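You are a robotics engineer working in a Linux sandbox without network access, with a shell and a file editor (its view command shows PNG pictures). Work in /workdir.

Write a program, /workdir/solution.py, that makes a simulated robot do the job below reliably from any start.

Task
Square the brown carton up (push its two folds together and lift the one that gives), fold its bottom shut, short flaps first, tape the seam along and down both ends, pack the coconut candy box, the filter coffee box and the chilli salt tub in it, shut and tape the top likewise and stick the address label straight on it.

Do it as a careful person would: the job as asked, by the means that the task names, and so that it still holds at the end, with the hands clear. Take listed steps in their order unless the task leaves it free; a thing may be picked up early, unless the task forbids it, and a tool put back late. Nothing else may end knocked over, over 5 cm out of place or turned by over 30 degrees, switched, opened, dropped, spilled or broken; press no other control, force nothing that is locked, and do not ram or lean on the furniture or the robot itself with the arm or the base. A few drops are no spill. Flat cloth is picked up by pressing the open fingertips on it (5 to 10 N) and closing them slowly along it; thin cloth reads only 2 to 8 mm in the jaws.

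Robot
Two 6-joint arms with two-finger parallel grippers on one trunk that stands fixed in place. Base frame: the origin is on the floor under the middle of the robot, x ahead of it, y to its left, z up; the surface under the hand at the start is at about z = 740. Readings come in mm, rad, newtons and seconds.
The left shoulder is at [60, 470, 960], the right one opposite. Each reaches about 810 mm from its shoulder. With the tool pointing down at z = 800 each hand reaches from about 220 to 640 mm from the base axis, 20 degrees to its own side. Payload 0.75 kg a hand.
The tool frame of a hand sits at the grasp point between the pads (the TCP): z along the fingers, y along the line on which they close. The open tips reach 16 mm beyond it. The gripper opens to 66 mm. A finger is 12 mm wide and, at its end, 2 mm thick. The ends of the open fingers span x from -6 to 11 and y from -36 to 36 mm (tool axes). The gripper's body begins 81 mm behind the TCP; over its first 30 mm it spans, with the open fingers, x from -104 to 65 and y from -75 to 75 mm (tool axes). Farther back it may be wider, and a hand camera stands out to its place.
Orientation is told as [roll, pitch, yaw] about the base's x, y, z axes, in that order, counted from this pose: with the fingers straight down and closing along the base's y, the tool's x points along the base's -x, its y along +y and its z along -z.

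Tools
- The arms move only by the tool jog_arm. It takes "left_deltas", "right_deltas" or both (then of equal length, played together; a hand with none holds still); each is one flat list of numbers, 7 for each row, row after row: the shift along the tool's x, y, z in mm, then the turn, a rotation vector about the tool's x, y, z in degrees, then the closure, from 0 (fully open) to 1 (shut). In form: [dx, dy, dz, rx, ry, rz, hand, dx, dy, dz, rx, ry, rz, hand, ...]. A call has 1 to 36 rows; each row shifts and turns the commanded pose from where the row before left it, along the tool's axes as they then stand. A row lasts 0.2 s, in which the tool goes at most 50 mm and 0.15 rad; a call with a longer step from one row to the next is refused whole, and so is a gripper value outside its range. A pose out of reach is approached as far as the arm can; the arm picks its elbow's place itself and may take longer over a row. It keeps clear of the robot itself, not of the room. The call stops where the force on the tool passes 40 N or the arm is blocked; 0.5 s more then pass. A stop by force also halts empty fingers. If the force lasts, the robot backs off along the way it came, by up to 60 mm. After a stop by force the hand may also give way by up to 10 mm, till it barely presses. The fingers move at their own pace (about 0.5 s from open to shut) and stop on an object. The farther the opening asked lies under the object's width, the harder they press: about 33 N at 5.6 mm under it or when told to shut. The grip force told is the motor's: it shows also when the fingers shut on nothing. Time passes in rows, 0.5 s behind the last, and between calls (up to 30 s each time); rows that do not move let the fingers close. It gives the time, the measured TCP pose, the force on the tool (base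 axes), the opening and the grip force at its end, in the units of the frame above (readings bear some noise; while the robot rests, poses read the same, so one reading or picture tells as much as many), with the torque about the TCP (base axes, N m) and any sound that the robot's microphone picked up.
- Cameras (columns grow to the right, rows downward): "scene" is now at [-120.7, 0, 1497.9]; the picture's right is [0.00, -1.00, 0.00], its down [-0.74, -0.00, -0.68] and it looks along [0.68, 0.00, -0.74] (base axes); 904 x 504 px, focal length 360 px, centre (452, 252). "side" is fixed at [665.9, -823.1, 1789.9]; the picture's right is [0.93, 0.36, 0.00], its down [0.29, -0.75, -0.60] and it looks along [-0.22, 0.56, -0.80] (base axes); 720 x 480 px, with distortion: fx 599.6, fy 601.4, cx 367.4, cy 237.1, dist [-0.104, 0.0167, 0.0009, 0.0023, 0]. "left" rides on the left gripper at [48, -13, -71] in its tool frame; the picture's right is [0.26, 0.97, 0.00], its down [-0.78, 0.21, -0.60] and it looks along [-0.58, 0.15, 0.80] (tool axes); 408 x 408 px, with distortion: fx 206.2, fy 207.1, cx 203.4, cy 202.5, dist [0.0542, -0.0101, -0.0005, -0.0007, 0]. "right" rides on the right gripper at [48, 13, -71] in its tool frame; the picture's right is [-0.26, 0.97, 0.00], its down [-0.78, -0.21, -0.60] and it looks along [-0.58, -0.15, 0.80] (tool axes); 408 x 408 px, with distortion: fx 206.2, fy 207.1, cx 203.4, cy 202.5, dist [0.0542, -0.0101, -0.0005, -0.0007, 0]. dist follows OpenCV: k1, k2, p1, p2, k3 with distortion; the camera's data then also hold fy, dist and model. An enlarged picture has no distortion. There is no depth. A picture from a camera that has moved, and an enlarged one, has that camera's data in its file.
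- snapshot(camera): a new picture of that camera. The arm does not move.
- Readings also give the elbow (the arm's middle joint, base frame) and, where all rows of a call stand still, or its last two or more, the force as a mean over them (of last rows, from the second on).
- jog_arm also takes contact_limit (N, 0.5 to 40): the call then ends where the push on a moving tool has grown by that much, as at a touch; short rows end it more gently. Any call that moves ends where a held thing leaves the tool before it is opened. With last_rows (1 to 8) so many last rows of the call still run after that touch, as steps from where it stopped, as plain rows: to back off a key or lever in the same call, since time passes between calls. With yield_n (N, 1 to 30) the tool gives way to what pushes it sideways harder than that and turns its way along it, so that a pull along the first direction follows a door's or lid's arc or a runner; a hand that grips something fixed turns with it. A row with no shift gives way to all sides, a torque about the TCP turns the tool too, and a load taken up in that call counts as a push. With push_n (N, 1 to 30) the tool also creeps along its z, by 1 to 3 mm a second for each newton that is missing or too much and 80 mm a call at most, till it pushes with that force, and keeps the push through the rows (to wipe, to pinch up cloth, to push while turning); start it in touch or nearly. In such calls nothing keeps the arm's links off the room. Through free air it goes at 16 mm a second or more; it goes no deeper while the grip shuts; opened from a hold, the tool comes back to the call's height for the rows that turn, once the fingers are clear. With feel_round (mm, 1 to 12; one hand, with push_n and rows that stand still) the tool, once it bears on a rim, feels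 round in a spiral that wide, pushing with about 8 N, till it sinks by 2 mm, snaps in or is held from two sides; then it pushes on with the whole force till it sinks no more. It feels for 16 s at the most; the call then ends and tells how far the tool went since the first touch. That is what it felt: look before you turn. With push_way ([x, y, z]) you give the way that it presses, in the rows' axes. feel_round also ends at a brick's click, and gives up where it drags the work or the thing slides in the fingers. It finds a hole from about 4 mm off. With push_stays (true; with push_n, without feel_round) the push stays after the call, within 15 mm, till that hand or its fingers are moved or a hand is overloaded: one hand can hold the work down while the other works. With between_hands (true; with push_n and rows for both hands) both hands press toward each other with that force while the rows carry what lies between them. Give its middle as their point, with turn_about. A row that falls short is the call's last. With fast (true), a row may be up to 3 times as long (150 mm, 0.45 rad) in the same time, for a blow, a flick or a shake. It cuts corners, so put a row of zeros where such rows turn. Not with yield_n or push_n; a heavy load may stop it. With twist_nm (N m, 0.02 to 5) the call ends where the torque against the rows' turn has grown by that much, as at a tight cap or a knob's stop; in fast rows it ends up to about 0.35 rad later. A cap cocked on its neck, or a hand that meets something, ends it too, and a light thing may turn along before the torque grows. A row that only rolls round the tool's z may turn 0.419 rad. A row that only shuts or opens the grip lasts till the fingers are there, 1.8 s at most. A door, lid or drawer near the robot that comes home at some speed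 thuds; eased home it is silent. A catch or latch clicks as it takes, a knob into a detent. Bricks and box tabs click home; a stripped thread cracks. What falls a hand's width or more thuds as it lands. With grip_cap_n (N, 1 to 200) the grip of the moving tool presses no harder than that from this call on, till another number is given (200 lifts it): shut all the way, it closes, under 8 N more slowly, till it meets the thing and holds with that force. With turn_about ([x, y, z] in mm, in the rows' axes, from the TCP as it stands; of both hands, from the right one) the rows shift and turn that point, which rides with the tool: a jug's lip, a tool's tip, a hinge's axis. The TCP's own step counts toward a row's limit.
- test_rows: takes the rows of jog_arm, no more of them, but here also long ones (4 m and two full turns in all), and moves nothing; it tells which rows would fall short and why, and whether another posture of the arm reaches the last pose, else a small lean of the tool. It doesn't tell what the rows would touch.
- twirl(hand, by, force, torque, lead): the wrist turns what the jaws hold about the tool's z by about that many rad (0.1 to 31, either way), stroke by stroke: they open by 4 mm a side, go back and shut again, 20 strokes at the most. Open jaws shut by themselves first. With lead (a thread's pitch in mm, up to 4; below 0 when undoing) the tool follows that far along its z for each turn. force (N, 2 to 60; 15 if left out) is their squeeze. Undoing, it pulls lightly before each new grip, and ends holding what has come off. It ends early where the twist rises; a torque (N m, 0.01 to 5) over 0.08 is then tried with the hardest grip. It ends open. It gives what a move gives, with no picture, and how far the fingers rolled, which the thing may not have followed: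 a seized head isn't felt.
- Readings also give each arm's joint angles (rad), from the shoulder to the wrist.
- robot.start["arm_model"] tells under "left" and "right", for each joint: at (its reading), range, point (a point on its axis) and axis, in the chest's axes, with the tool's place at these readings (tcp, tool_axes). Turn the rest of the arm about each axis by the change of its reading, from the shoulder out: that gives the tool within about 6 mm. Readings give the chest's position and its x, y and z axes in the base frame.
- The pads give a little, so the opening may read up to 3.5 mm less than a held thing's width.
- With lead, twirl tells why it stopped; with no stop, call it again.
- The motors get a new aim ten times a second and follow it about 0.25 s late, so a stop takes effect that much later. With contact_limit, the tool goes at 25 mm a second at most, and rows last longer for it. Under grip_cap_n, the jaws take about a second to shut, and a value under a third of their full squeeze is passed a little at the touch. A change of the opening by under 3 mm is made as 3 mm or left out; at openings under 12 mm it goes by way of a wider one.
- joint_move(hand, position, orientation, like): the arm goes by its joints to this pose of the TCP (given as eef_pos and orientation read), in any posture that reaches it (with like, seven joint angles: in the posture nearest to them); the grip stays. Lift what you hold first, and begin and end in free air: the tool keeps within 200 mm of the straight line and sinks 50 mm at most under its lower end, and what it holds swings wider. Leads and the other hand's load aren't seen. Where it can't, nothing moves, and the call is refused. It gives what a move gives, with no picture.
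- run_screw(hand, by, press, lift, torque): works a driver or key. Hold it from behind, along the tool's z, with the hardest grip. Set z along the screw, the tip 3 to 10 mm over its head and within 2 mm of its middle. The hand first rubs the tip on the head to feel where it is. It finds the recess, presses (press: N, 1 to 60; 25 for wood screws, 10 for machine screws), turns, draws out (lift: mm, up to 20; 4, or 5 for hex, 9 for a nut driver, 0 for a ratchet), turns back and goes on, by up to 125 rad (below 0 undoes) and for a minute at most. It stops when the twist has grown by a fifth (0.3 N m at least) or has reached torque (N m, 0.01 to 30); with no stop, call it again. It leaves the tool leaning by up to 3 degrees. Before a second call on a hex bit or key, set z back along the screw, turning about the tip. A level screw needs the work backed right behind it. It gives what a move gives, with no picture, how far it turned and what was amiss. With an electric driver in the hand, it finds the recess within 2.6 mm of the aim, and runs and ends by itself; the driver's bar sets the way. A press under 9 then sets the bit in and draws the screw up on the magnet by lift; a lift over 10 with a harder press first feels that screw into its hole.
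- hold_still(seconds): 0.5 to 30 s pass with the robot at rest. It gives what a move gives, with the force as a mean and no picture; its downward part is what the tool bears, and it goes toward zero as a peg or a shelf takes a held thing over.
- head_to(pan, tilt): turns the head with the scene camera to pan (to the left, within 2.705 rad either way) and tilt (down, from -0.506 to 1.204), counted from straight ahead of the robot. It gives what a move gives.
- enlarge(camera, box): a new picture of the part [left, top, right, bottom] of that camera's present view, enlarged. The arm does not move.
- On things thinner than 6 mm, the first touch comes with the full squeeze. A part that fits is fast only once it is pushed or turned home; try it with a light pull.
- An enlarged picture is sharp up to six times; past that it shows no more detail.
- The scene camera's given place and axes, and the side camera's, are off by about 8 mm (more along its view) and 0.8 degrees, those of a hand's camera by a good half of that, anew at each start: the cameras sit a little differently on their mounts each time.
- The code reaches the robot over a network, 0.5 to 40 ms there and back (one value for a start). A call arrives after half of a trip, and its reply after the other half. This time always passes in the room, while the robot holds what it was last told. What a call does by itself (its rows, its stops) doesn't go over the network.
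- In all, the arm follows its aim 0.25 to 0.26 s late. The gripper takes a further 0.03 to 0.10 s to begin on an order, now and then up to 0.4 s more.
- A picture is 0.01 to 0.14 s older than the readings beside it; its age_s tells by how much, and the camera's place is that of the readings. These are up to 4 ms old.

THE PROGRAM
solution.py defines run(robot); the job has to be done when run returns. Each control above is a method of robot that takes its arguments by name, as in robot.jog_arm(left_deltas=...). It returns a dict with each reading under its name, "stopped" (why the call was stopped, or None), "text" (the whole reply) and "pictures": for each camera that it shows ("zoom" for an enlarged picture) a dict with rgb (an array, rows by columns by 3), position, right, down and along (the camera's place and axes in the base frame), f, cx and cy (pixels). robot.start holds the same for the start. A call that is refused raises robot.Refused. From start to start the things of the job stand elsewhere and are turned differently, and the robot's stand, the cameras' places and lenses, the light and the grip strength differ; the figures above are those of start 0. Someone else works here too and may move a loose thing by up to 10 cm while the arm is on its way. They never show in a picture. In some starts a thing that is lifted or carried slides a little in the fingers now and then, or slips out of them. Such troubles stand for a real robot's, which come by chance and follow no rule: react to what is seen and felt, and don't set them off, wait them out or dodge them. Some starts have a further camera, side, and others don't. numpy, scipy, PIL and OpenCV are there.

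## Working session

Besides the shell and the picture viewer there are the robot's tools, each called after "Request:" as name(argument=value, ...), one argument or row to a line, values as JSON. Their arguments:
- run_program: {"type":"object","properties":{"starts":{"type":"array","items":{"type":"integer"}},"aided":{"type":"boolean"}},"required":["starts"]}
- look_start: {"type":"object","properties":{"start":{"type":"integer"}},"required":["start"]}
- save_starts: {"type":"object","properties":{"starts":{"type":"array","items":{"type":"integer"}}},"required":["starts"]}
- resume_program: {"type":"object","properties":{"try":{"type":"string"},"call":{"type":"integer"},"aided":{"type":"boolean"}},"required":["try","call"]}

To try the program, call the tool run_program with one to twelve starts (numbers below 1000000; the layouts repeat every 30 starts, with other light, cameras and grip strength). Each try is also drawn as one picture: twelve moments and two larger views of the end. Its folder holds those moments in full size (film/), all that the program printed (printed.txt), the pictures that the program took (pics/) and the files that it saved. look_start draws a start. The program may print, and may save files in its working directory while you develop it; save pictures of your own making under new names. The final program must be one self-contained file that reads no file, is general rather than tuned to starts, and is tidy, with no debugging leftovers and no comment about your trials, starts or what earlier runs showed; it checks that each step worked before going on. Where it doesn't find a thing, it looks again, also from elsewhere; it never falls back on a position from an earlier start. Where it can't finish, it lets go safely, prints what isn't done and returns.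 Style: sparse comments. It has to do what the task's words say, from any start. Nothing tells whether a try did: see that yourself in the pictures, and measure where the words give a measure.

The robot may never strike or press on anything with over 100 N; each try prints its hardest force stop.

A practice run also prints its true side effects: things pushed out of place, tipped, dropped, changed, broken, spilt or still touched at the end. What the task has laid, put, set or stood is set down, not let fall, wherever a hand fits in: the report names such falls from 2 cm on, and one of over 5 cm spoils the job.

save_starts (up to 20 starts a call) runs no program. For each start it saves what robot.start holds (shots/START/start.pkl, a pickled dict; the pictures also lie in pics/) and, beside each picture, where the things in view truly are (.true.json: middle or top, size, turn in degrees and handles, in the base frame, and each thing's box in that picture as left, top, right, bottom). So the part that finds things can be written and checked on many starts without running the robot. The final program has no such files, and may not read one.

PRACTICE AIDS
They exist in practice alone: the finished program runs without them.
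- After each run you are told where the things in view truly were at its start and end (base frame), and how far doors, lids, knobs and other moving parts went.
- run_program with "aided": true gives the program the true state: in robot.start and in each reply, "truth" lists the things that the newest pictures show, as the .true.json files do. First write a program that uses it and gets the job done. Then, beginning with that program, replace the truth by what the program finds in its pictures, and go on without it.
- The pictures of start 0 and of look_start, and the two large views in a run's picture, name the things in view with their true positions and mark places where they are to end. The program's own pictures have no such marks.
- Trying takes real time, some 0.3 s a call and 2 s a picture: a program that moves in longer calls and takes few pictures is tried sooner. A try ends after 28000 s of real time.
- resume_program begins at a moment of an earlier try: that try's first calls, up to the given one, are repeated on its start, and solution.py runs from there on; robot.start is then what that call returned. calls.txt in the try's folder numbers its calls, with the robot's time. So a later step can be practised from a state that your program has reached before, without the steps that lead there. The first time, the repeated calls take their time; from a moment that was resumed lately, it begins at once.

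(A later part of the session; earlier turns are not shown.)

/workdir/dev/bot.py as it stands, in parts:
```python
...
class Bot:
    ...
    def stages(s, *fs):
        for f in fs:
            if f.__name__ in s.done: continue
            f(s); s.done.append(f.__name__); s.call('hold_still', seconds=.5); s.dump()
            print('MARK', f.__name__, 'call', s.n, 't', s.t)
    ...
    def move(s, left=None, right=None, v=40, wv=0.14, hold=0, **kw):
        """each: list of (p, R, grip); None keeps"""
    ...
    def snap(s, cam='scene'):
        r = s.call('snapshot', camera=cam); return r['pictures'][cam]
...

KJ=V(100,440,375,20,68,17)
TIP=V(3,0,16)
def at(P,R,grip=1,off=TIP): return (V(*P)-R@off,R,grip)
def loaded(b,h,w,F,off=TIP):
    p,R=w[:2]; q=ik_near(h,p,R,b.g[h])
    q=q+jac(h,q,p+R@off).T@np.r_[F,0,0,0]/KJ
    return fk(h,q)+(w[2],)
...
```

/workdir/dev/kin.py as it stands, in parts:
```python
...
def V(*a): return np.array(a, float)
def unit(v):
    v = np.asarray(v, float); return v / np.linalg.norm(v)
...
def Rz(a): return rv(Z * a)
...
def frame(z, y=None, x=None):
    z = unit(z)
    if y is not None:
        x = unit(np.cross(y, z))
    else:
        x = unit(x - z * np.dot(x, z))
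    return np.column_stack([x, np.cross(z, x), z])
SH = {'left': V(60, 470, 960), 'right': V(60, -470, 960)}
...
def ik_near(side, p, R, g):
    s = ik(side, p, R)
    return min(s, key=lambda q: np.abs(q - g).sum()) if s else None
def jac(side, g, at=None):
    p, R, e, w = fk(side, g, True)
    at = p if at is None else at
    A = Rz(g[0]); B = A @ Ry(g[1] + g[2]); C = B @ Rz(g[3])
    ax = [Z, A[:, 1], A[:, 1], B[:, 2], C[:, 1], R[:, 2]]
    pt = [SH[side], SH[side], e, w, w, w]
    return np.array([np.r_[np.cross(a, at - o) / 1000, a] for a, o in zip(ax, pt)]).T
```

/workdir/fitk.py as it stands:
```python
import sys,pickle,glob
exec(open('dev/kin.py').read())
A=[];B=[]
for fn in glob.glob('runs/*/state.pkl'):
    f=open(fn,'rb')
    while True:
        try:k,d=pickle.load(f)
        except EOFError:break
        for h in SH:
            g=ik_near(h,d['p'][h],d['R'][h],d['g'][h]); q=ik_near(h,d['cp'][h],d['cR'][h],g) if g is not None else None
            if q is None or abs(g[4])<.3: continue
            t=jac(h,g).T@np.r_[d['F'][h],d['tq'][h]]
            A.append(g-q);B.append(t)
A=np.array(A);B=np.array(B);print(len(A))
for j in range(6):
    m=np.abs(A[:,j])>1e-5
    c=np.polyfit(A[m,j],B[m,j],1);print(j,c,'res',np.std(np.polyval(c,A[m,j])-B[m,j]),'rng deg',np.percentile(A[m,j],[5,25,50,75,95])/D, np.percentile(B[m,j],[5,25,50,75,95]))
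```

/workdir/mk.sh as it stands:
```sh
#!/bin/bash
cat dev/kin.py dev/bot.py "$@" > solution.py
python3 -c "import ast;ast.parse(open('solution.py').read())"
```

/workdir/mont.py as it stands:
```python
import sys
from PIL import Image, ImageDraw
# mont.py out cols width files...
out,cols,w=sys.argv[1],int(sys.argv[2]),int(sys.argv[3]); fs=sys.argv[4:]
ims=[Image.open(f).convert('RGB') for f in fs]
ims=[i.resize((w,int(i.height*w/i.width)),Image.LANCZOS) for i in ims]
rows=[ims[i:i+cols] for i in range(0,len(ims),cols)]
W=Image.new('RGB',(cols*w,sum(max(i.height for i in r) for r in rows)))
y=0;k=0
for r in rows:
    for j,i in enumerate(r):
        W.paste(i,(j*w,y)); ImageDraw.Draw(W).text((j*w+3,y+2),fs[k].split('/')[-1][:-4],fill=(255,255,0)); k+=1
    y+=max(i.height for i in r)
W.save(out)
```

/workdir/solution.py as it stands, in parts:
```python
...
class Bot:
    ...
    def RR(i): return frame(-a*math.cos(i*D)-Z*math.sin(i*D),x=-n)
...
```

```bash
cd /workdir; cat runs/017_start14/printed.txt | cut -c1-130; python3 mont.py v/a.png 2 700 runs/017_start14/a[01]*.png
```

```text
#2 t=4.1 down 
    l p [406.8  63.4 764.1] p-c [ 6.3 -3.  13.6] dR [-1.  -0.9  0.2] F [-5.5  6.8 14.9] w 0.0 g [-0.73  0.69  1.8  -1.53  0.38  0.
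    r p [ 405.9 -323.4  766.4] p-c [2.9 4.5 4.9] dR [ 1.  -0.4 -0.2] F [1.9 0.4 3.6] w 66.0 g [ 0.27  0.45  2.08  0.46  0.59 -0.12
#3 t=5.8 17 0 
    l p [409.3  57.7 761.7] p-c [32.3 32.8 -1.8] dR [ 1.5 -0.8  4.1] F [-6.5 25.5 11. ] w 0.0 g [-0.73  0.71  1.77 -1.5   0.37  0.
    r p [ 403.8 -310.5  767.1] p-c [  7.5 -28.5  -2.7] dR [-1.1 -0.3 -1.7] F [ -1.5 -18.4   1.6] w 66.0 g [ 0.29  0.45  2.08  0.51
    err [9.03 5.09 9.36] [-0.99  4.59  1.47]
   ang bbf=0 btf=0 bw=178 fbf=0 ftf=0 lbf=0 ltf=0 lw=2 rbf=0 rtf=-0 rw=2 | C [395.0, -71.0, 742.0] {'yaw': -89.0, 'tilt': 0}
#5 t=7.6 17 14 
    l p [409.9  57.9 761.7] p-c [32.9 33.  -1.8] dR [ 1.5 -0.5  4.5] F [-6.1 26.4 12.5] w 0.0 g [-0.73  0.71  1.77 -1.49  0.37  0.
    r p [ 405.6 -310.9  801.9] p-c [ 10.2 -34.1  -9.9] dR [-1.7  0.  -2.6] F [  4.  -19.9  -4.5] w 66.0 g [ 0.25  0.37  2.08  0.57
    err [9.64 5.28 9.36] [ 0.08  1.36 -4.79]
   ang bbf=0 btf=0 bw=178 fbf=0 ftf=0 lbf=0 ltf=0 lw=2 rbf=0 rtf=-0 rw=2 | C [395.0, -70.0, 752.0] {'yaw': -88.0, 'tilt': 5}
#7 t=8.8 22 14 
    l p [411.   58.2 761.6] p-c [41.3 41.2 -5. ] dR [ 2.  -0.8  5.5] F [-4.8 29.6 14.9] w 0.0 g [-0.73  0.71  1.77 -1.51  0.37  0.
    r p [ 407.8 -310.9  804.8] p-c [ 14.9 -43.9  -9. ] dR [-2.5 -0.7 -2.9] F [  4.  -25.9  -1.9] w 66.0 g [ 0.25  0.36  2.08  0.58
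    err [10.77  5.52  9.32] [ 2.08  1.66 -2.13]
   ang bbf=0 btf=0 bw=178 fbf=0 ftf=0 lbf=0 ltf=0 lw=2 rbf=0 rtf=-0 rw=2 | C [396.0, -70.0, 752.0] {'yaw': -88.0, 'tilt': 5}
#9 t=9.8 26 14 
    l p [411.   58.3 761.6] p-c [47.2 47.4 -7.4] dR [ 2.6 -0.9  6. ] F [-4.2 33.1 11.8] w 0.0 g [-0.73  0.71  1.77 -1.51  0.38  0.
    r p [ 409.3 -311.   805.3] p-c [ 18.5 -51.9 -10.2] dR [-2.9 -0.8 -3.6] F [  5.1 -30.   -0.7] w 66.0 g [ 0.24  0.36  2.08  0.6 
    err [10.74  5.61  9.32] [ 3.03  1.96 -1.86]
   ang bbf=0 btf=0 bw=178 fbf=0 ftf=0 lbf=0 ltf=0 lw=2 rbf=0 rtf=-0 rw=2 | C [396.0, -70.0, 752.0] {'yaw': -88.0, 'tilt': 6}
STOPPED 11 stopped in row 2 (right hand): the arm was blocked; the commanded pose is now the measured one
#11 t=10.8 30 14 STOP stopped in row 2 (right hand): the arm was blocked; the commanded pose is now the measured one
    l p [413.4  58.5 762.6] p-c [0. 0. 0.] dR [0. 0. 0.] F [ 2.6 -0.7  2.1] w 0.0 g [-0.73  0.71  1.76 -1.52  0.38  0.54]
    r p [ 411.  -312.   806.8] p-c [0. 0. 0.] dR [0. 0. 0.] F [-0.1 -0.9  0.2] w 66.0 g [ 0.23  0.36  2.08  0.62  0.68 -0.12]
    err [13.22  5.72 10.41] [ 4.18  1.46 -0.67]
   ang bbf=0 btf=0 bw=178 fbf=0 ftf=0 lbf=0 ltf=0 lw=2 rbf=0 rtf=-0 rw=2 | C [397.0, -71.0, 753.0] {'yaw': -88.0, 'tilt': 6}
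   ang bbf=0 btf=0 bw=178 fbf=0 ftf=0 lbf=0 ltf=0 lw=2 rbf=0 rtf=-0 rw=2 | C [398.0, -71.0, 753.0] {'yaw': -88.0, 'tilt': 6}
#15 t=13.3 14 25 
    l p [396.5  43.3 762.5] p-c [15.2 13.7  0.8] dR [ 0.4 -0.7  1.9] F [1.1 6.5 6. ] w 0.0 g [-0.77  0.72  1.76 -1.52  0.38  0.56]
    r p [ 401.9 -286.4  838.4] p-c [  4.9 -10.4  -6.3] dR [-0.7  0.2 -1.4] F [ 4.2 -3.  -3.1] w 66.0 g [ 0.23  0.3   2.08  0.78  0
    err [-4.07 -9.44 10.28] [-2.74 18.73 -0.83]
   ang bbf=0 btf=0 bw=178 fbf=0 ftf=0 lbf=0 ltf=0 lw=2 rbf=0 rtf=-0 rw=2 | C [394.0, -82.0, 772.0] {'yaw': -89.0, 'tilt': 16}
#17 t=14.9 10 45 
    l p [383.8  35.3 761. ] p-c [-3.1 -0.7  1.6] dR [ 0.2 -0.4 -0.7] F [-0.5  1.5  4.5] w 0.0 g [-0.79  0.72  1.76 -1.5   0.38  0.
    r p [ 397.3 -261.5  880.8] p-c [-0.5 -5.9 -8.6] dR [-0.8  0.8 -0.1] F [-0.2 -2.9 -4.7] w 66.0 g [ 0.25  0.23  2.05  0.84  0.9 
    err [-17.18 -17.32   8.71] [-6.84 13.39 -4.38]
   ang bbf=0 btf=0 bw=178 fbf=0 ftf=0 lbf=0 ltf=0 lw=2 rbf=0 rtf=-0 rw=2 | C [386.0, -84.0, 787.0] {'yaw': -86.0, 'tilt': 24}
#19 t=16.3 8 60 
    l p [388.6  39.3 761. ] p-c [-1.1  0.   2.8] dR [ 0.  -0.2 -0.6] F [-2.4  3.5  4.4] w 0.0 g [-0.78  0.72  1.76 -1.5   0.38  0.
    r p [ 395.5 -230.   906.7] p-c [-2.1 -2.8 -6.1] dR [-0.7  0.4  0.3] F [-3.2 -2.8 -2.8] w 66.0 g [ 0.34  0.2   2.    0.8   0.91
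    err [-12.31 -13.31   8.68] [-8.16 11.81 -3.46]
   ang bbf=0 btf=0 bw=178 fbf=0 ftf=0 lbf=0 ltf=0 lw=2 rbf=0 rtf=-0 rw=2 | C [391.0, -75.0, 797.0] {'yaw': -86.0, 'tilt': 31}
#21 t=18.8 0 40 
    l p [397.4  44.3 761.2] p-c [-3.1 -8.1  7.7] dR [-0.9 -0.8 -1.2] F [ 0.3 -1.7  4.7] w 0.0 g [-0.77  0.72  1.76 -1.49  0.37  0.
    r p [ 403.4 -304.4  892.7] p-c [ 0.4  3.3 -2.5] dR [0.  0.5 0.3] F [ 7.7  2.2 -2.6] w 66.0 g [ 0.15  0.19  2.06  0.76  0.97 -0
    err [-3.16 -8.26  8.82] [ 0.2   3.28 -2.44]
   ang bbf=0 btf=0 bw=178 fbf=0 ftf=0 lbf=0 ltf=0 lw=2 rbf=0 rtf=-0 rw=2 | C [402.0, -78.0, 779.0] {'yaw': -86.0, 'tilt': 20}
#23 t=20.4 0 30 
    l p [397.6  44.4 761.1] p-c [-2.9 -8.   7.6] dR [-0.9 -0.7 -1. ] F [-0.1 -2.2  4.4] w 0.0 g [-0.77  0.72  1.76 -1.5   0.37  0.
    r p [ 404.2 -323.7  871.5] p-c [1.2 3.  3.5] dR [ 0.  -0.4  0.6] F [1.8 1.  3.5] w 66.0 g [ 0.09  0.23  2.09  0.79  0.93 -0.44
    err [-2.96 -8.16  8.72] [1.6  2.97 3.44]
   ang bbf=0 btf=0 bw=178 fbf=0 ftf=0 lbf=0 ltf=0 lw=2 rbf=0 rtf=0 rw=2 | C [402.0, -83.0, 742.0] {'yaw': -86.0, 'tilt': 0}
#25 t=22.2 8 45 
    l p [391.6  38.5 761.9] p-c [ 1.9 -0.8  3.7] dR [-0.1 -0.7 -0.3] F [-0.1  1.5  2.3] w 0.0 g [-0.78  0.72  1.76 -1.5   0.37  0.
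    r p [ 394.4 -261.1  881.1] p-c [-4.4 -1.9 -7.3] dR [-0.4  0.8  0.3] F [-0.9 -0.2 -4.5] w 66.0 g [ 0.26  0.23  2.06  0.84  0.9 
    err [ -9.15 -14.13   9.59] [-9.47 13.66 -4.05]
   ang bbf=0 btf=-0 bw=178 fbf=0 ftf=0 lbf=0 ltf=0 lw=2 rbf=0 rtf=0 rw=2 | C [400.0, -88.0, 742.0] {'yaw': -83.0, 'tilt': 0}
#27 t=23.6 8 60 
    l p [391.4  38.5 761.7] p-c [ 1.7 -0.8  3.5] dR [ 0.  -0.7 -0.3] F [-0.9  2.   1.8] w 0.0 g [-0.78  0.72  1.76 -1.5   0.37  0.
    r p [ 395.3 -229.6  904.3] p-c [-2.3 -2.4 -8.5] dR [-0.7  0.8  0.2] F [-0.4 -1.2 -4.7] w 66.0 g [ 0.34  0.2   2.    0.8   0.91
    err [ -9.35 -14.1    9.37] [-8.63 12.21 -5.83]
   ang bbf=0 btf=-0 bw=178 fbf=0 ftf=0 lbf=0 ltf=0 lw=2 rbf=0 rtf=0 rw=2 | C [400.0, -88.0, 742.0] {'yaw': -83.0, 'tilt': 0}
#29 t=24.9 8 75 
    l p [391.2  38.5 761.5] p-c [ 1.5 -0.8  3.3] dR [ 0.  -0.6 -0.4] F [-1.2  1.8  2.1] w 0.0 g [-0.78  0.72  1.76 -1.5   0.37  0.
    r p [ 393.4 -193.1  922.4] p-c [-3.  -2.8 -5.2] dR [-0.4  0.5  0.2] F [-3.7 -1.9 -3.3] w 66.0 g [ 0.44  0.2   1.92  0.77  0.9 
    err [ -9.58 -14.1    9.17] [-10.32  10.59  -3.53]
   ang bbf=0 btf=-0 bw=178 fbf=0 ftf=0 lbf=0 ltf=0 lw=2 rbf=0 rtf=0 rw=2 | C [400.0, -88.0, 742.0] {'yaw': -83.0, 'tilt': 0}
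#31 t=26.3 8 88 
    l p [390.8  38.6 761.3] p-c [ 1.1 -0.7  3.1] dR [ 0.  -0.6 -0.4] F [-0.1  0.7  1.8] w 0.0 g [-0.78  0.72  1.76 -1.5   0.37  0.
    r p [ 394.1 -159.2  928.8] p-c [-1.5 -3.  -3. ] dR [-0.3  0.1  0.1] F [-5.7 -4.1  0.1] w 66.0 g [0.52 0.24 1.85 0.74 0.88 0.09
    err [ -9.98 -14.     8.97] [-9.39  8.99 -2.38]
   ang bbf=0 btf=-0 bw=178 fbf=0 ftf=0 lbf=0 ltf=0 lw=2 rbf=0 rtf=0 rw=2 | C [399.0, -88.0, 742.0] {'yaw': -83.0, 'tilt': 0}
   ang bbf=0 btf=-0 bw=178 fbf=0 ftf=0 lbf=0 ltf=0 lw=2 rbf=0 rtf=0 rw=2 | C [399.0, -88.0, 742.0] {'yaw': -83.0, 'tilt': 0}
#35 t=29.2 0 70 
    l p [391.   39.8 761. ] p-c [ -9.5 -12.6   7.5] dR [-0.6 -0.4 -2.1] F [-3.6 -1.2  4.7] w 0.0 g [-0.78  0.72  1.75 -1.47  0.37 
    r p [ 402.9 -224.5  946.7] p-c [-0.1  2.6 -4.9] dR [-0.3  0.2  0.3] F [ 8.4  3.6 -1.3] w 66.0 g [ 0.36  0.14  1.9   0.69  0.99
    err [ -9.82 -12.68   8.57] [-0.11  2.46 -4.78]
   ang bbf=0 btf=-0 bw=178 fbf=0 ftf=0 lbf=0 ltf=0 lw=2 rbf=0 rtf=0 rw=2 | C [399.0, -87.0, 742.0] {'yaw': -83.0, 'tilt': 0}
#37 t=31.4 0 50 
    l p [391.1  39.9 761.1] p-c [ -9.4 -12.5   7.6] dR [-0.6 -0.5 -2.2] F [-3.7 -2.1  4.6] w 0.0 g [-0.78  0.72  1.75 -1.46  0.37 
    r p [ 403.6 -287.7  922.9] p-c [ 0.6  3.  -3.3] dR [-0.3  0.1  0.4] F [ 6.6  2.7 -1.4] w 66.0 g [ 0.2   0.13  2.01  0.72  1.01
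    err [ -9.72 -12.56   8.66] [ 0.66  2.83 -3.25]
   ang bbf=0 btf=-0 bw=178 fbf=0 ftf=0 lbf=0 ltf=0 lw=2 rbf=0 rtf=0 rw=2 | C [400.0, -87.0, 742.0] {'yaw': -83.0, 'tilt': 0}
MARK square call 39 t 32.4
```

View /workdir/v/a.png

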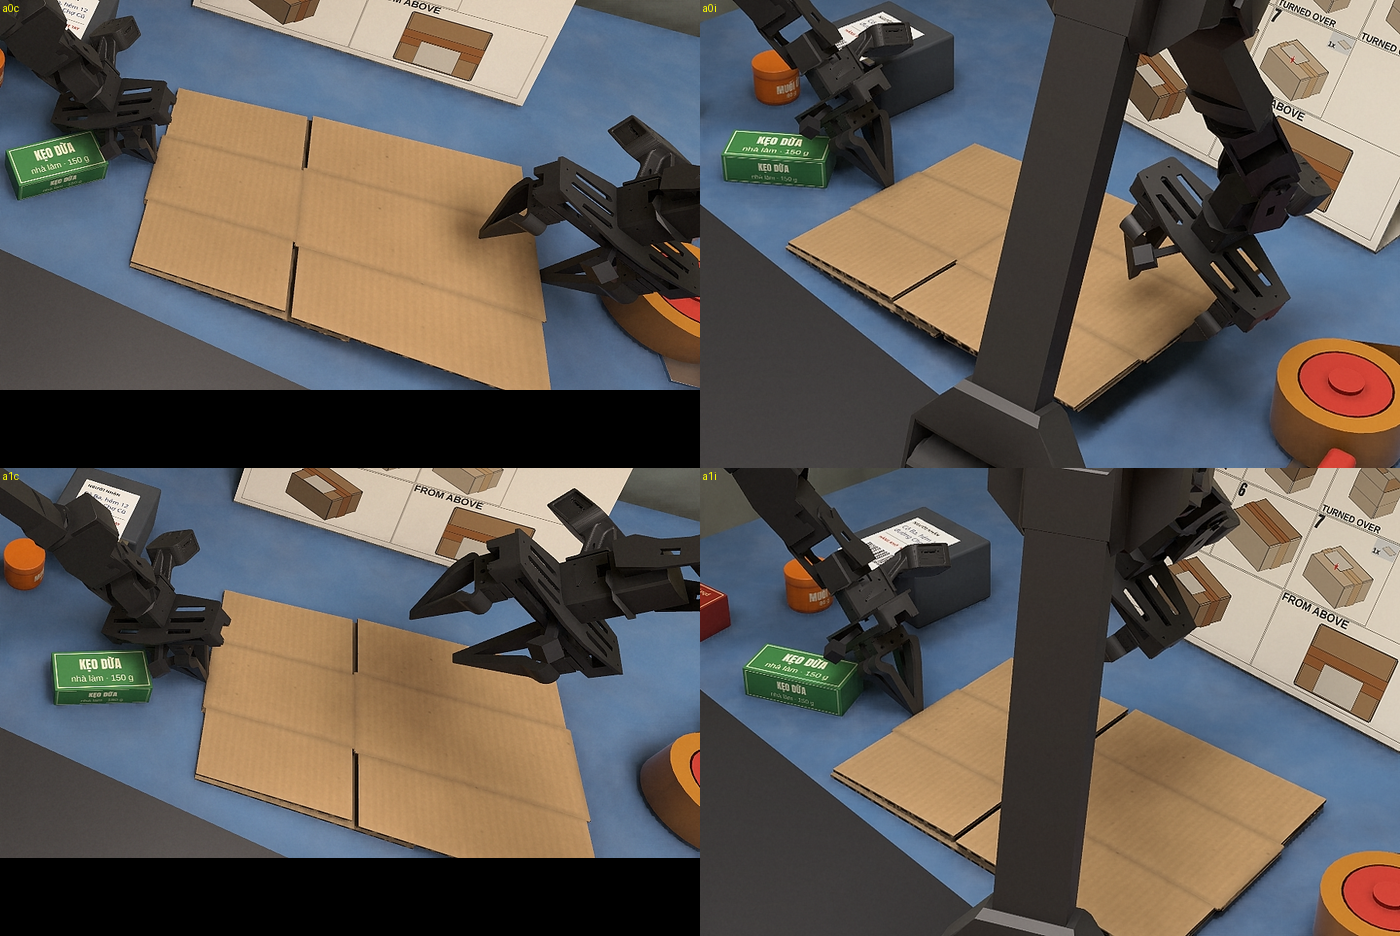

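```bash
cd /workdir; cat > dev/e6.py <<'E'
def trials(b):
    def Rt(a,face,i):
        z=a*math.sin(i*D)-Z*math.cos(i*D); n=np.cross(Z,a)
        return frame(z,x={'+':a,'-':-a,'y':-n*np.sign(n[0])}[face])
    for lf,li,rf,ri in (('y',32,'-',22),('y',20,'-',22),('y',20,'-',15),('y',20,'-',8),('y',32,'-',8),('y',32,'-',30),('y',5,'-',15),('y',5,'-',22)):
        b.snap();C=b.T['brown carton']; a=Rz(C['yaw']*D)@X; O=V(*C['centre'][:2],740)
        Lp=O-a*113; Rp=O+a*274; RL=Rt(a,lf,li); RR=Rt(-a,rf,ri)
        b.move(left=at(Lp-a*14+Z*40,RL),right=at(Rp+a*14+Z*40,RR))
        b.move(left=at(Lp-a*14-Z*2,RL),right=at(Rp+a*14-Z*2,RR),v=20)
        out=[]
        for f,h in ((8,0),(8,35),(13,35),(18,35),(23,35)):
            P=Rp+Z*(h+1)-a*h*h/760
            b.move(left=loaded(b,'left',at(Lp+Z,RL),a*f*.8),right=loaded(b,'right',at(P,RR),unit(Lp-P)*f),v=10,hold=1)
            b.snap(); th=b.T['left wall']['now']; out.append(f"{b.F['right']@a:.0f}/{-b.F['left']@a:.0f}N:{th:.0f}/{b.T['brown carton']['tilt']}")
            if th>8: break
        print(lf,li,rf,ri,out)
        b.move(left=loaded(b,'left',at(Lp+Z,RL),a*6),right=loaded(b,'right',at(Rp+Z,RR),-a*6),v=15)
        b.move(left=at(Lp-a*14+Z*20,RL),right=at(Rp+a*14+Z*20,RR),v=20)
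        b.snap(); print('   rest',b.T['left wall']['now'])
def run(robot):
    b=Bot(robot); b.stages(trials)
E
./mk.sh dev/e6.py
```

```text
(no output)
```

Request:
run_program(
  starts=[18],
  aided=true,
)

```text
start 18: the program ran to its end; ended at 92 s after 129 calls; force stops 5, the hardest at 44 N; side effects: none; picture: runs/018_start18/film.png
truly, at the start (base frame, mm): brown carton middle [450.0, -20.0, 742.0], turned -90.0 degrees; coconut candy box middle [326.0, 271.0, 757.0], turned -58.0 degrees; brown carton inside top [405.0, -20.0, 823.0], turned -90.0 degrees; filter coffee box middle [436.0, 320.0, 760.0], turned 79.0 degrees; chilli salt tub middle [445.0, 226.0, 763.0], turned -90.0 degrees; address label middle [555.0, 260.0, 815.0], turned -90.0 degrees; brown carton left bottom flap middle [363.0, 10.0, 748.0], turned to 0.0 degrees (shut 90.0, open 0.0); brown carton front bottom flap middle [359.0, -20.0, 742.0], turned to 0.0 degrees (shut 90.0, open 0.0); brown carton left wall middle [450.0, 10.0, 748.0], turned to 2.0 degrees (shut 90.0, open 0.0); brown carton back bottom flap middle [359.0, -180.0, 751.0], turned to 0.0 degrees (shut 90.0, open 0.0); label feeder middle [581.0, 260.0, 777.0], turned -90.0 degrees; brown carton back wall middle [450.0, -180.0, 751.0], turned to 178.0 degrees (shut 90.0, open 0.0); brown carton right bottom flap middle [363.0, -210.0, 745.0], turned to -0.0 degrees (shut 90.0, open 0.0); brown carton left top flap middle [537.0, 10.0, 748.0], turned to 0.0 degrees (shut 90.0, open 0.0); brown carton front top flap middle [541.0, -20.0, 742.0], turned to 0.0 degrees (shut 90.0, open 0.0); brown carton right wall middle [450.0, -210.0, 745.0], turned to 2.0 degrees (shut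 90.0, open 0.0)
truly, at the end (base frame, mm): brown carton middle [460.0, 41.0, 742.0], turned -94.0 degrees; coconut candy box middle [326.0, 271.0, 757.0], turned -58.0 degrees; brown carton inside top [415.0, 44.0, 823.0], turned -94.0 degrees; filter coffee box middle [436.0, 320.0, 760.0], turned 79.0 degrees; chilli salt tub middle [456.0, 236.0, 763.0], turned -95.0 degrees; address label middle [555.0, 260.0, 815.0], turned -90.0 degrees; brown carton left wall middle [462.0, 71.0, 748.0], turned to 2.0 degrees (shut 90.0, open 0.0); brown carton right wall middle [445.0, -149.0, 745.0], turned to 2.0 degrees (shut 90.0, open 0.0); brown carton left bottom flap middle [375.0, 78.0, 748.0], turned to 0.1 degrees (shut 90.0, open 0.0); brown carton left top flap middle [549.0, 65.0, 748.0], turned to 0.1 degrees (shut 90.0, open 0.0); brown carton back wall middle [448.0, -118.0, 751.0], turned to 178.0 degrees (shut 90.0, open 0.0); brown carton right top flap middle [533.0, -155.0, 745.0], turned to 0.2 degrees (shut 90.0, open 0.0); brown carton right bottom flap middle [358.0, -142.0, 745.0], turned to 0.2 degrees (shut 90.0, open 0.0); label feeder middle [581.0, 260.0, 777.0], turned -90.0 degrees; brown carton front bottom flap middle [369.0, 48.0, 742.0], turned to 0.1 degrees (shut 90.0, open 0.0); brown carton back top flap middle [539.0, -125.0, 751.0], turned to 0.2 degrees (shut 90.0, open 0.0)
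truly, parts that move: brown carton left bottom flap turns from 90 (shut) to 0 (open) degrees: 0 at the start, 0 to 0.1 on the way, 0.1 at the end; brown carton front bottom flap turns from 90 (shut) to 0 (open) degrees: 0 at the start, 0 to 0.2 on the way, 0.1 at the end; brown carton left wall turns from 90 (shut) to 0 (open) degrees: 2 at the start, 2 to 2.1 on the way, 2 at the end; brown carton back bottom flap turns from 90 (shut) to 0 (open) degrees: 0 at the start, 0 to 0 on the way, 0 at the end; brown carton back wall turns from 90 (shut) to 0 (open) degrees: 178 at the start, 177.9 to 178 on the way, 178 at the end; brown carton right bottom flap turns from 90 (shut) to 0 (open) degrees: -0 at the start, -0 to 0.2 on the way, 0.2 at the end; brown carton left top flap turns from 90 (shut) to 0 (open) degrees: 0 at the start, 0 to 0.1 on the way, 0.1 at the end; brown carton front top flap turns from 90 (shut) to 0 (open) degrees: 0 at the start, 0 to 0.2 on the way, 0.2 at the end
y 32 - 22 ['4/5N:2/0', '0/5N:2/0', '1/3N:2/0', '-1/7N:2/0', '-0/3N:2/0']
   rest 2.0
y 20 - 22 ['10/13N:2/0', '6/11N:2/4', '12/14N:2/4', '15/19N:2/5', '20/26N:2/5']
   rest 2.0
y 20 - 15 ['11/14N:2/0', '7/12N:2/4', '12/16N:2/4', '17/19N:2/4', '22/24N:2/5']
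   rest 2.0
y 20 - 8 ['12/13N:2/0', '8/13N:2/4', '12/14N:2/4', '16/23N:2/4', '22/26N:2/4']
   rest 2.0
STOPPED 68 stopped in row 3 (left hand): the force on the tool passed its limit at 44 N (the readings are from after the stop); the commanded pose is now the measured one
STOPPED 70 stopped in row 6 (left hand): the force on the tool passed its limit at 40 N (the readings are from after the stop); the commanded pose is now the measured one
STOPPED 72 stopped in row 6 (left hand): the force on the tool passed its limit at 40 N (the readings are from after the stop); the commanded pose is now the measured one
y 32 - 8 ['-5/0N:2/0', '-2/0N:2/0', '-3/1N:2/0', '1/4N:2/0', '-3/4N:2/0']
   rest 2.0
STOPPED 84 stopped in row 3 (left hand): the force on the tool passed its limit at 40 N (the readings are from after the stop); the commanded pose is now the measured one
STOPPED 86 stopped in row 6 (left hand): the force on the tool passed its limit at 40 N (the readings are from after the stop); the commanded pose is now the measured one
y 32 - 30 ['-1/-1N:2/0', '-0/1N:2/0', '1/7N:2/0', '-0/1N:2/0', '0/4N:2/0']
   rest 2.0
y 5 - 15 ['11/11N:2/0', '8/8N:2/3', '11/7N:2/4', '11/11N:2/4', '10/8N:2/4']
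   rest 2.0
y 5 - 22 ['12/11N:2/0', '7/11N:2/3', '12/16N:2/3', '17/18N:2/4', '19/20N:2/4']
   rest 2.0
MARK trials call 129 t 91.9
```

```bash
cd /workdir; sed -i "s/or abs(g\[4\])<.3/or abs(g[4])<.3/" fitk.py; python3 fitk.py; python3 - <<'E'
import sys,pickle,glob
exec(open('dev/kin.py').read())
A=[];B=[];H=[]
for fn in glob.glob('runs/01[678]*/state.pkl'):
    f=open(fn,'rb')
    while True:
        try:k,d=pickle.load(f)
        except EOFError:break
        for h in SH:
            g=ik_near(h,d['p'][h],d['R'][h],d['g'][h]); q=ik_near(h,d['cp'][h],d['cR'][h],g) if g is not None else None
            if q is None or abs(g[4])<.3: continue
            t=jac(h,g).T@np.r_[d['F'][h],d['tq'][h]]
            A.append(g-q);B.append(t);H.append(h)
A=np.array(A);B=np.array(B)
im=np.full((600,1500,3),255,np.uint8)
for j in range(6):
    ox,oy=250+500*(j%3),150+300*(j//3); sx=220/np.abs(A[:,j]).max(); sy=130/np.abs(B[:,j]).max()
    cv2.line(im,(ox-230,oy),(ox+230,oy),(0,0,0));cv2.line(im,(ox,oy-140),(ox,oy+140),(0,0,0))
    cv2.putText(im,f'j{j} xmax {np.abs(A[:,j]).max():.3f} ymax {np.abs(B[:,j]).max():.2f}',(ox-230,oy-125),0,.5,(0,0,0))
    for a,b,h in zip(A[:,j],B[:,j],H): cv2.circle(im,(int(ox+a*sx),int(oy-b*sy)),2,(255,0,0) if h=='left' else (0,0,255),-1)
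cv2.imwrite('v/a.png',im)
E
```

```text
264
0 [75.38 -0.05] res 0.7142350963695883 rng deg [-3.68 -0.48 -0.05  0.22  3.39] [-4.77 -0.67 -0.17  0.35  4.2 ]
1 [71.6  -0.51] res 2.2499124095487057 rng deg [-1.45 -0.58 -0.09  0.81  1.42] [-5.92 -1.94  0.35  1.28  2.87]
2 [12.67  0.62] res 2.483696485636216 rng deg [-0.65 -0.31  0.21  0.71  1.28] [-2.65 -1.39  0.71  2.54  4.92]
3 [39.84 -0.43] res 0.6627181861137819 rng deg [-1.44 -0.13  0.38  1.15  2.55] [-1.91 -0.36 -0.11  0.27  1.49]
4 [8.37 0.28] res 1.3115681814971345 rng deg [-0.63 -0.23  0.05  0.41  0.81] [-2.01 -0.47  0.38  1.22  2.38]
5 [6.04 0.03] res 0.17449386584298746 rng deg [-1.18 -0.76 -0.28  0.06  0.87] [-0.21 -0.06 -0.01  0.07  0.25]
```

View /workdir/v/a.png

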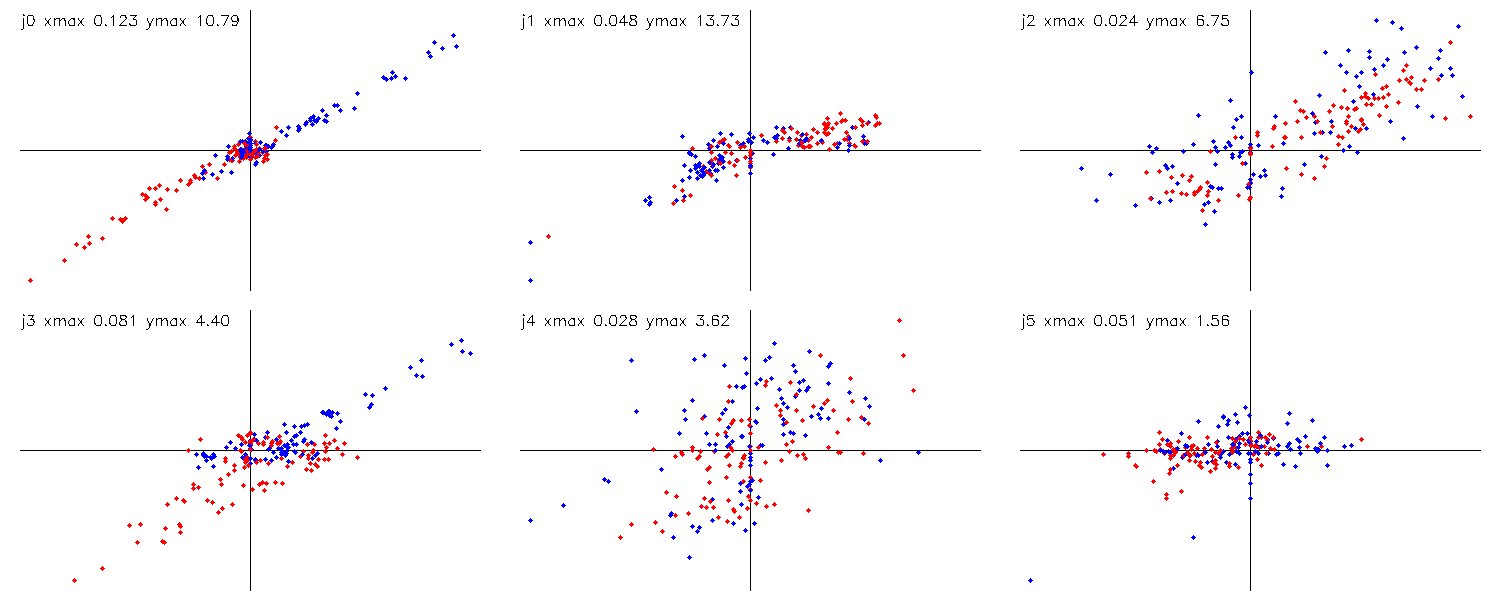

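```bash
cd /workdir; sed -i 's/^KJ=V(100,440,375,20,68,17)/KJ=V(80,250,220,50,60,22)/' dev/bot.py
cat > dev/e6.py <<'E'
def Rt(a,face,i):
    z=a*math.sin(i*D)-Z*math.cos(i*D); n=np.cross(Z,a)
    return frame(z,x={'+':a,'-':-a,'y':-n*np.sign(n[0])}[face])
def trials(b):
    for lf,li,rf,ri in (('y',34,'-',(30,2)),('y',(36,14),'-',22),('y',34,'y',(34,6)),('+',28,'-',(30,2)),('y',5,'-',(30,2))):
        b.snap();C=b.T['brown carton']; a=Rz(C['yaw']*D)@X; O=V(*C['centre'][:2],740)
        li=np.broadcast_to(li,2); ri=np.broadcast_to(ri,2)
        Lp=O-a*113; Rp=O+a*274; RL=Rt(a,lf,li[0]); RR=Rt(-a,rf,ri[0])
        b.move(left=at(Lp-a*16+Z*60,RL),right=at(Rp+a*16+Z*60,RR))
        b.move(left=at(Lp-a*16-Z*0,RL),right=at(Rp+a*16-Z*2,RR),v=20)
        out=[]
        def pose(f,h,u):
            P=Rp+Z*(h+1)-a*h*h/760
            return loaded(b,'left',at(Lp+Z,Rt(a,lf,li[0]+u*(li[1]-li[0]))),a*f),loaded(b,'right',at(P,Rt(-a,rf,ri[0]+u*(ri[1]-ri[0]))),unit(Lp-P)*f)
        for h in (0,35): L,R=pose(10,h,0); b.move(left=L,right=R,v=10)
        for f,u0,u1 in ((13,0,1),(18,1,0),(24,0,1)):
            w=[pose(f,35,u) for u in np.linspace(u0,u1,15)]
            b.move(left=[x[0] for x in w],right=[x[1] for x in w],v=10,wv=.1)
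            b.snap(); th=b.T['left wall']['now']; out.append(f"{b.F['right']@a:.0f}/{-b.F['left']@a:.0f}N:{th:.0f}/{b.T['brown carton']['tilt']}")
            if th>8: break
        print(lf,li,rf,ri,out)
        L,R=pose(6,0,u1); b.move(left=L,right=R,v=15)
        b.move(left=at(Lp-a*16+Z*20,RL),right=at(Rp+a*16+Z*20,RR),v=20)
def run(robot):
    b=Bot(robot); b.stages(trials)
E
./mk.sh dev/e6.py
```

```text
(no output)
```

Request:
run_program(
  starts=[16],
  aided=true,
)

```text
start 16: the program ran to its end; ended at 106 s after 66 calls; force stops 1, the hardest at 52 N; side effects: none; picture: runs/019_start16/film.png
truly, at the start (base frame, mm): brown carton middle [450.0, -120.0, 742.0], turned -90.0 degrees; coconut candy box middle [414.0, 209.0, 757.0], turned 0.0 degrees; brown carton inside top [405.0, -120.0, 823.0], turned -90.0 degrees; filter coffee box middle [431.0, 281.0, 760.0], turned 179.0 degrees; chilli salt tub middle [314.0, 302.0, 763.0], turned 32.0 degrees; address label middle [555.0, 160.0, 815.0], turned -90.0 degrees; brown carton left bottom flap middle [363.0, -90.0, 748.0], turned to 0.0 degrees (shut 90.0, open 0.0); brown carton front bottom flap middle [359.0, -120.0, 742.0], turned to 0.0 degrees (shut 90.0, open 0.0); brown carton left wall middle [450.0, -90.0, 748.0], turned to 2.0 degrees (shut 90.0, open 0.0); brown carton back bottom flap middle [359.0, -280.0, 751.0], turned to 0.0 degrees (shut 90.0, open 0.0); brown carton left top flap middle [537.0, -90.0, 748.0], turned to 0.0 degrees (shut 90.0, open 0.0); brown carton back wall middle [450.0, -280.0, 751.0], turned to 178.0 degrees (shut 90.0, open 0.0); brown carton right bottom flap middle [363.0, -310.0, 745.0], turned to -0.0 degrees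 (shut 90.0, open 0.0); brown carton front top flap middle [541.0, -120.0, 742.0], turned to 0.0 degrees (shut 90.0, open 0.0); label feeder middle [581.0, 160.0, 777.0], turned -90.0 degrees; brown carton right wall middle [450.0, -310.0, 745.0], turned to 2.0 degrees (shut 90.0, open 0.0)
truly, at the end (base frame, mm): brown carton middle [449.0, 13.0, 742.0], turned -107.0 degrees; coconut candy box middle [414.0, 209.0, 757.0], turned 0.0 degrees; brown carton inside top [407.0, 26.0, 823.0], turned -107.0 degrees; filter coffee box middle [431.0, 281.0, 760.0], turned 179.0 degrees; chilli salt tub middle [314.0, 302.0, 763.0], turned 32.0 degrees; address label middle [576.0, 161.0, 816.0], turned -84.0 degrees; brown carton left wall middle [458.0, 42.0, 748.0], turned to 2.0 degrees (shut 90.0, open 0.0); label feeder middle [582.0, 161.0, 777.0], turned -89.0 degrees; brown carton left top flap middle [542.0, 16.0, 748.0], turned to 0.3 degrees (shut 90.0, open 0.0); brown carton right top flap middle [478.0, -194.0, 745.0], turned to 0.0 degrees (shut 90.0, open 0.0); brown carton left bottom flap middle [374.0, 67.0, 748.0], turned to 0.1 degrees (shut 90.0, open 0.0); brown carton right wall middle [394.0, -169.0, 745.0], turned to 2.0 degrees (shut 90.0, open 0.0); brown carton front top flap middle [537.0, -14.0, 742.0], turned to 0.0 degrees (shut 90.0, open 0.0); brown carton front bottom flap middle [362.0, 39.0, 742.0], turned to 0.0 degrees (shut 90.0, open 0.0); brown carton back top flap middle [490.0, -167.0, 751.0], turned to 0.0 degrees (shut 90.0, open 0.0); brown carton back wall middle [403.0, -140.0, 751.0], turned to 178.0 degrees (shut 90.0, open 0.0)
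truly, parts that move: brown carton left bottom flap turns from 90 (shut) to 0 (open) degrees: 0 at the start, 0 to 0.1 on the way, 0.1 at the end; brown carton front bottom flap turns from 90 (shut) to 0 (open) degrees: 0 at the start, 0 to 0 on the way, 0 at the end; brown carton left wall turns from 90 (shut) to 0 (open) degrees: 2 at the start, 2 to 2 on the way, 2 at the end; brown carton back bottom flap turns from 90 (shut) to 0 (open) degrees: 0 at the start, 0 to 0 on the way, 0 at the end; brown carton left top flap turns from 90 (shut) to 0 (open) degrees: 0 at the start, 0 to 0.4 on the way, 0.3 at the end; brown carton back wall turns from 90 (shut) to 0 (open) degrees: 178 at the start, 178 to 178 on the way, 178 at the end; brown carton right bottom flap turns from 90 (shut) to 0 (open) degrees: -0 at the start, -0 to -0 on the way, 0 at the end; brown carton front top flap turns from 90 (shut) to 0 (open) degrees: 0 at the start, -0.1 to 0 on the way, 0 at the end
y [34 34] - [30  2] ['1/5N:2/0', '0/6N:2/0', '1/4N:2/0']
y [36 14] - [22 22] ['-0/13N:2/0', '0/-11N:2/0', '-1/14N:2/0']
y [34 34] y [34  6] ['3/6N:2/0', '-1/3N:2/0', '2/4N:2/0']
STOPPED 42 stopped in row 4 (left hand): the force on the tool passed its limit at 52 N (the readings are from after the stop); the commanded pose is now the measured one
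+ [28 28] - [30  2] ['6/12N:2/0', '-2/14N:2/0', '6/18N:2/0']
y [5 5] - [30  2] ['16/5N:2/5', '11/5N:2/4', '28/3N:2/5']
MARK trials call 66 t 106.0
```

View /workdir/runs/019_start16/film.png

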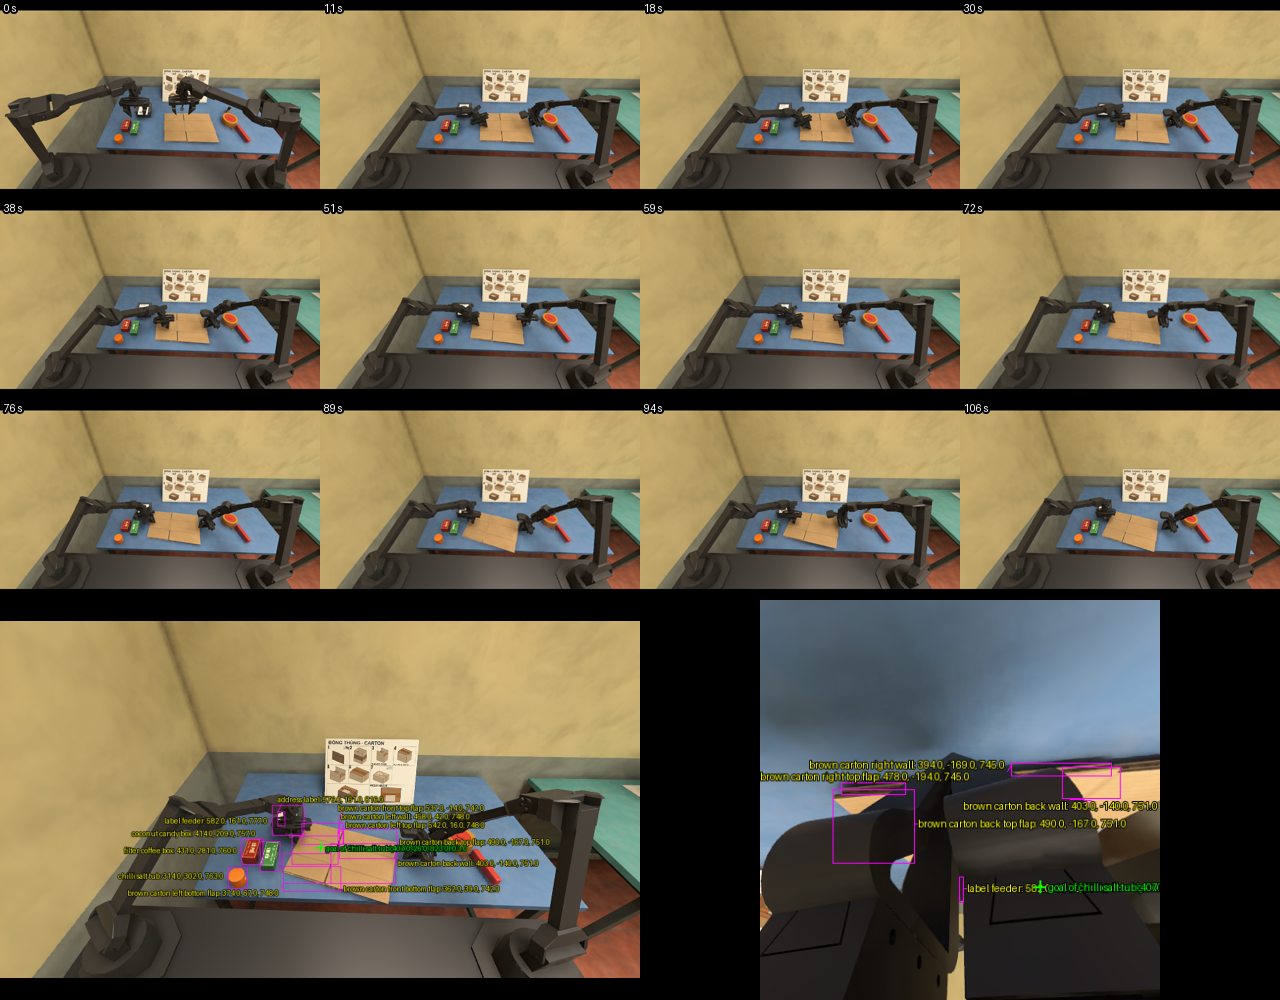

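```bash
cd /workdir; cat > st.py <<'E'
import sys,pickle,glob
exec(open('dev/kin.py').read())
f=open(glob.glob(f'runs/{sys.argv[1]}*/state.pkl')[0],'rb'); lo,hi=int(sys.argv[2]),int(sys.argv[3])
while True:
    try:k,d=pickle.load(f)
    except EOFError:break
    if lo<=d['n']<=hi:
        print(d['n'],' | '.join(f"{h[0]} tip {(d['p'][h]+d['R'][h]@V(3,0,16)).round()} lag {(d['p'][h]-d['cp'][h]).round()} F {d['F'][h].round()} w {d['w'][h]:.0f}" for h in SH))
E
python3 st.py 019 0 14
```

```text
2 l tip [445.   9. 800.] lag [-5. -1.  0.] F [-9.  8.  3.] w 0 | r tip [ 446. -406.  799.] lag [-4.  4. -1.] F [-9.  1.  2.] w 0
3 l tip [446.   8. 741.] lag [-4. -1.  1.] F [-9.  8.  4.] w 0 | r tip [ 448. -405.  748.] lag [-2.  4.  9.] F [-15.  -3.  23.] w 0
4 l tip [431. -30. 751.] lag [1. 2. 1.] F [-7.  8.  3.] w 0 | r tip [ 446. -370.  748.] lag [3. 0. 5.] F [-4. -2.  7.] w 0
5 l tip [431. -30. 751.] lag [1. 2. 1.] F [-9.  9.  4.] w 0 | r tip [ 444. -365.  772.] lag [ 1.  3. -5.] F [ 7. -2. -5.] w 0
6 l tip [425. -37. 752.] lag [ 1.  2. -0.] F [-4.  5.  2.] w 0 | r tip [ 440. -360.  770.] lag [-6.  1. -7.] F [-3. -1. -4.] w 0
8 l tip [414. -48. 754.] lag [ 0.  3. -3.] F [-5.  6.  2.] w 0 | r tip [ 440. -346.  782.] lag [3. 4. 3.] F [ 1. -0.  4.] w 0
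10 l tip [400. -62. 758.] lag [-1.  3. -5.] F [-3.  4.  2.] w 0 | r tip [ 435. -335.  771.] lag [-5.  1. -7.] F [-2. -1. -5.] w 0
12 l tip [438. -27. 752.] lag [-1. -5.  5.] F [-2.  0.  3.] w 0 | r tip [ 451. -373.  745.] lag [2. 7. 4.] F [0. 0. 4.] w 0
13 l tip [446.   6. 749.] lag [ -4.  -3. -11.] F [ 11. -10.  -7.] w 0 | r tip [ 451. -406.  761.] lag [1. 4. 0.] F [-4.  0.  3.] w 0
```

```bash
cd /workdir; cat >> dev/bot.py <<'E'
def tipof(b,h,off=TIP): return b.p[h]+b.R[h]@off
def Rt(a,face,i):
    z=a*math.sin(i*D)-Z*math.cos(i*D); n=np.cross(Z,a)
    return frame(z,x={'+':a,'-':-a,'y':-n*np.sign(n[0])}[face])
E
cat > dev/e6.py <<'E'
def trials(b):
    for lf,li,rf,ri in (('y',34,'-',(30,2)),('y',(36,14),'-',22),('y',34,'y',(34,6)),('+',28,'-',(30,2)),('y',5,'-',(30,2))):
        b.snap();C=b.T['brown carton']; a=Rz(C['yaw']*D)@X; O=V(*C['centre'][:2],740)
        li=np.broadcast_to(li,2); ri=np.broadcast_to(ri,2)
        Lp=O-a*113; Rp=O+a*274; RL=Rt(a,lf,li[0]); RR=Rt(-a,rf,ri[0])
        b.move(left=at(Lp-a*18+Z*50,RL),right=at(Rp+a*18+Z*50,RR))
        b.move(left=at(Lp-a*18-Z*8,RL),right=at(Rp+a*18-Z*4,RR),v=15)
        Lp[2]=tipof(b,'left')[2]; Rp[2]=tipof(b,'right')[2]
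        b.move(left=at(Lp+a*8-Z*8,RL),right=at(Rp-a*8-Z*6,RR),v=10)
        print('  met',tipof(b,'left')-Lp,tipof(b,'right')-Rp,Lp[2],Rp[2],b.F)
        out=[]
        def pose(f,h,u):
            P=Rp+Z*h-a*h*h/760
            return loaded(b,'left',at(Lp-Z*4,Rt(a,lf,li[0]+u*(li[1]-li[0]))),a*f),loaded(b,'right',at(P,Rt(-a,rf,ri[0]+u*(ri[1]-ri[0]))),unit(Lp-P)*f)
        for h in (0,35): L,R=pose(10,h,0); b.move(left=L,right=R,v=10)
        for f,u0,u1 in ((13,0,1),(18,1,0),(24,0,1)):
            w=[pose(f,35,u) for u in np.linspace(u0,u1,15)]
            b.move(left=[x[0] for x in w],right=[x[1] for x in w],v=10,wv=.1)
            b.snap(); th=b.T['left wall']['now']; out.append(f"{b.F['right']@a:.0f}/{-b.F['left']@a:.0f}N:{th:.0f}/{b.T['brown carton']['tilt']}")
            if th>8: break
        print(lf,li,rf,ri,out)
        L,R=pose(6,0,u1); b.move(left=L,right=R,v=15)
        b.move(left=at(Lp-a*16+Z*20,RL),right=at(Rp+a*16+Z*20,RR),v=20)
def run(robot):
    b=Bot(robot); b.stages(trials)
E
./mk.sh dev/e6.py
```

```text
(no output)
```

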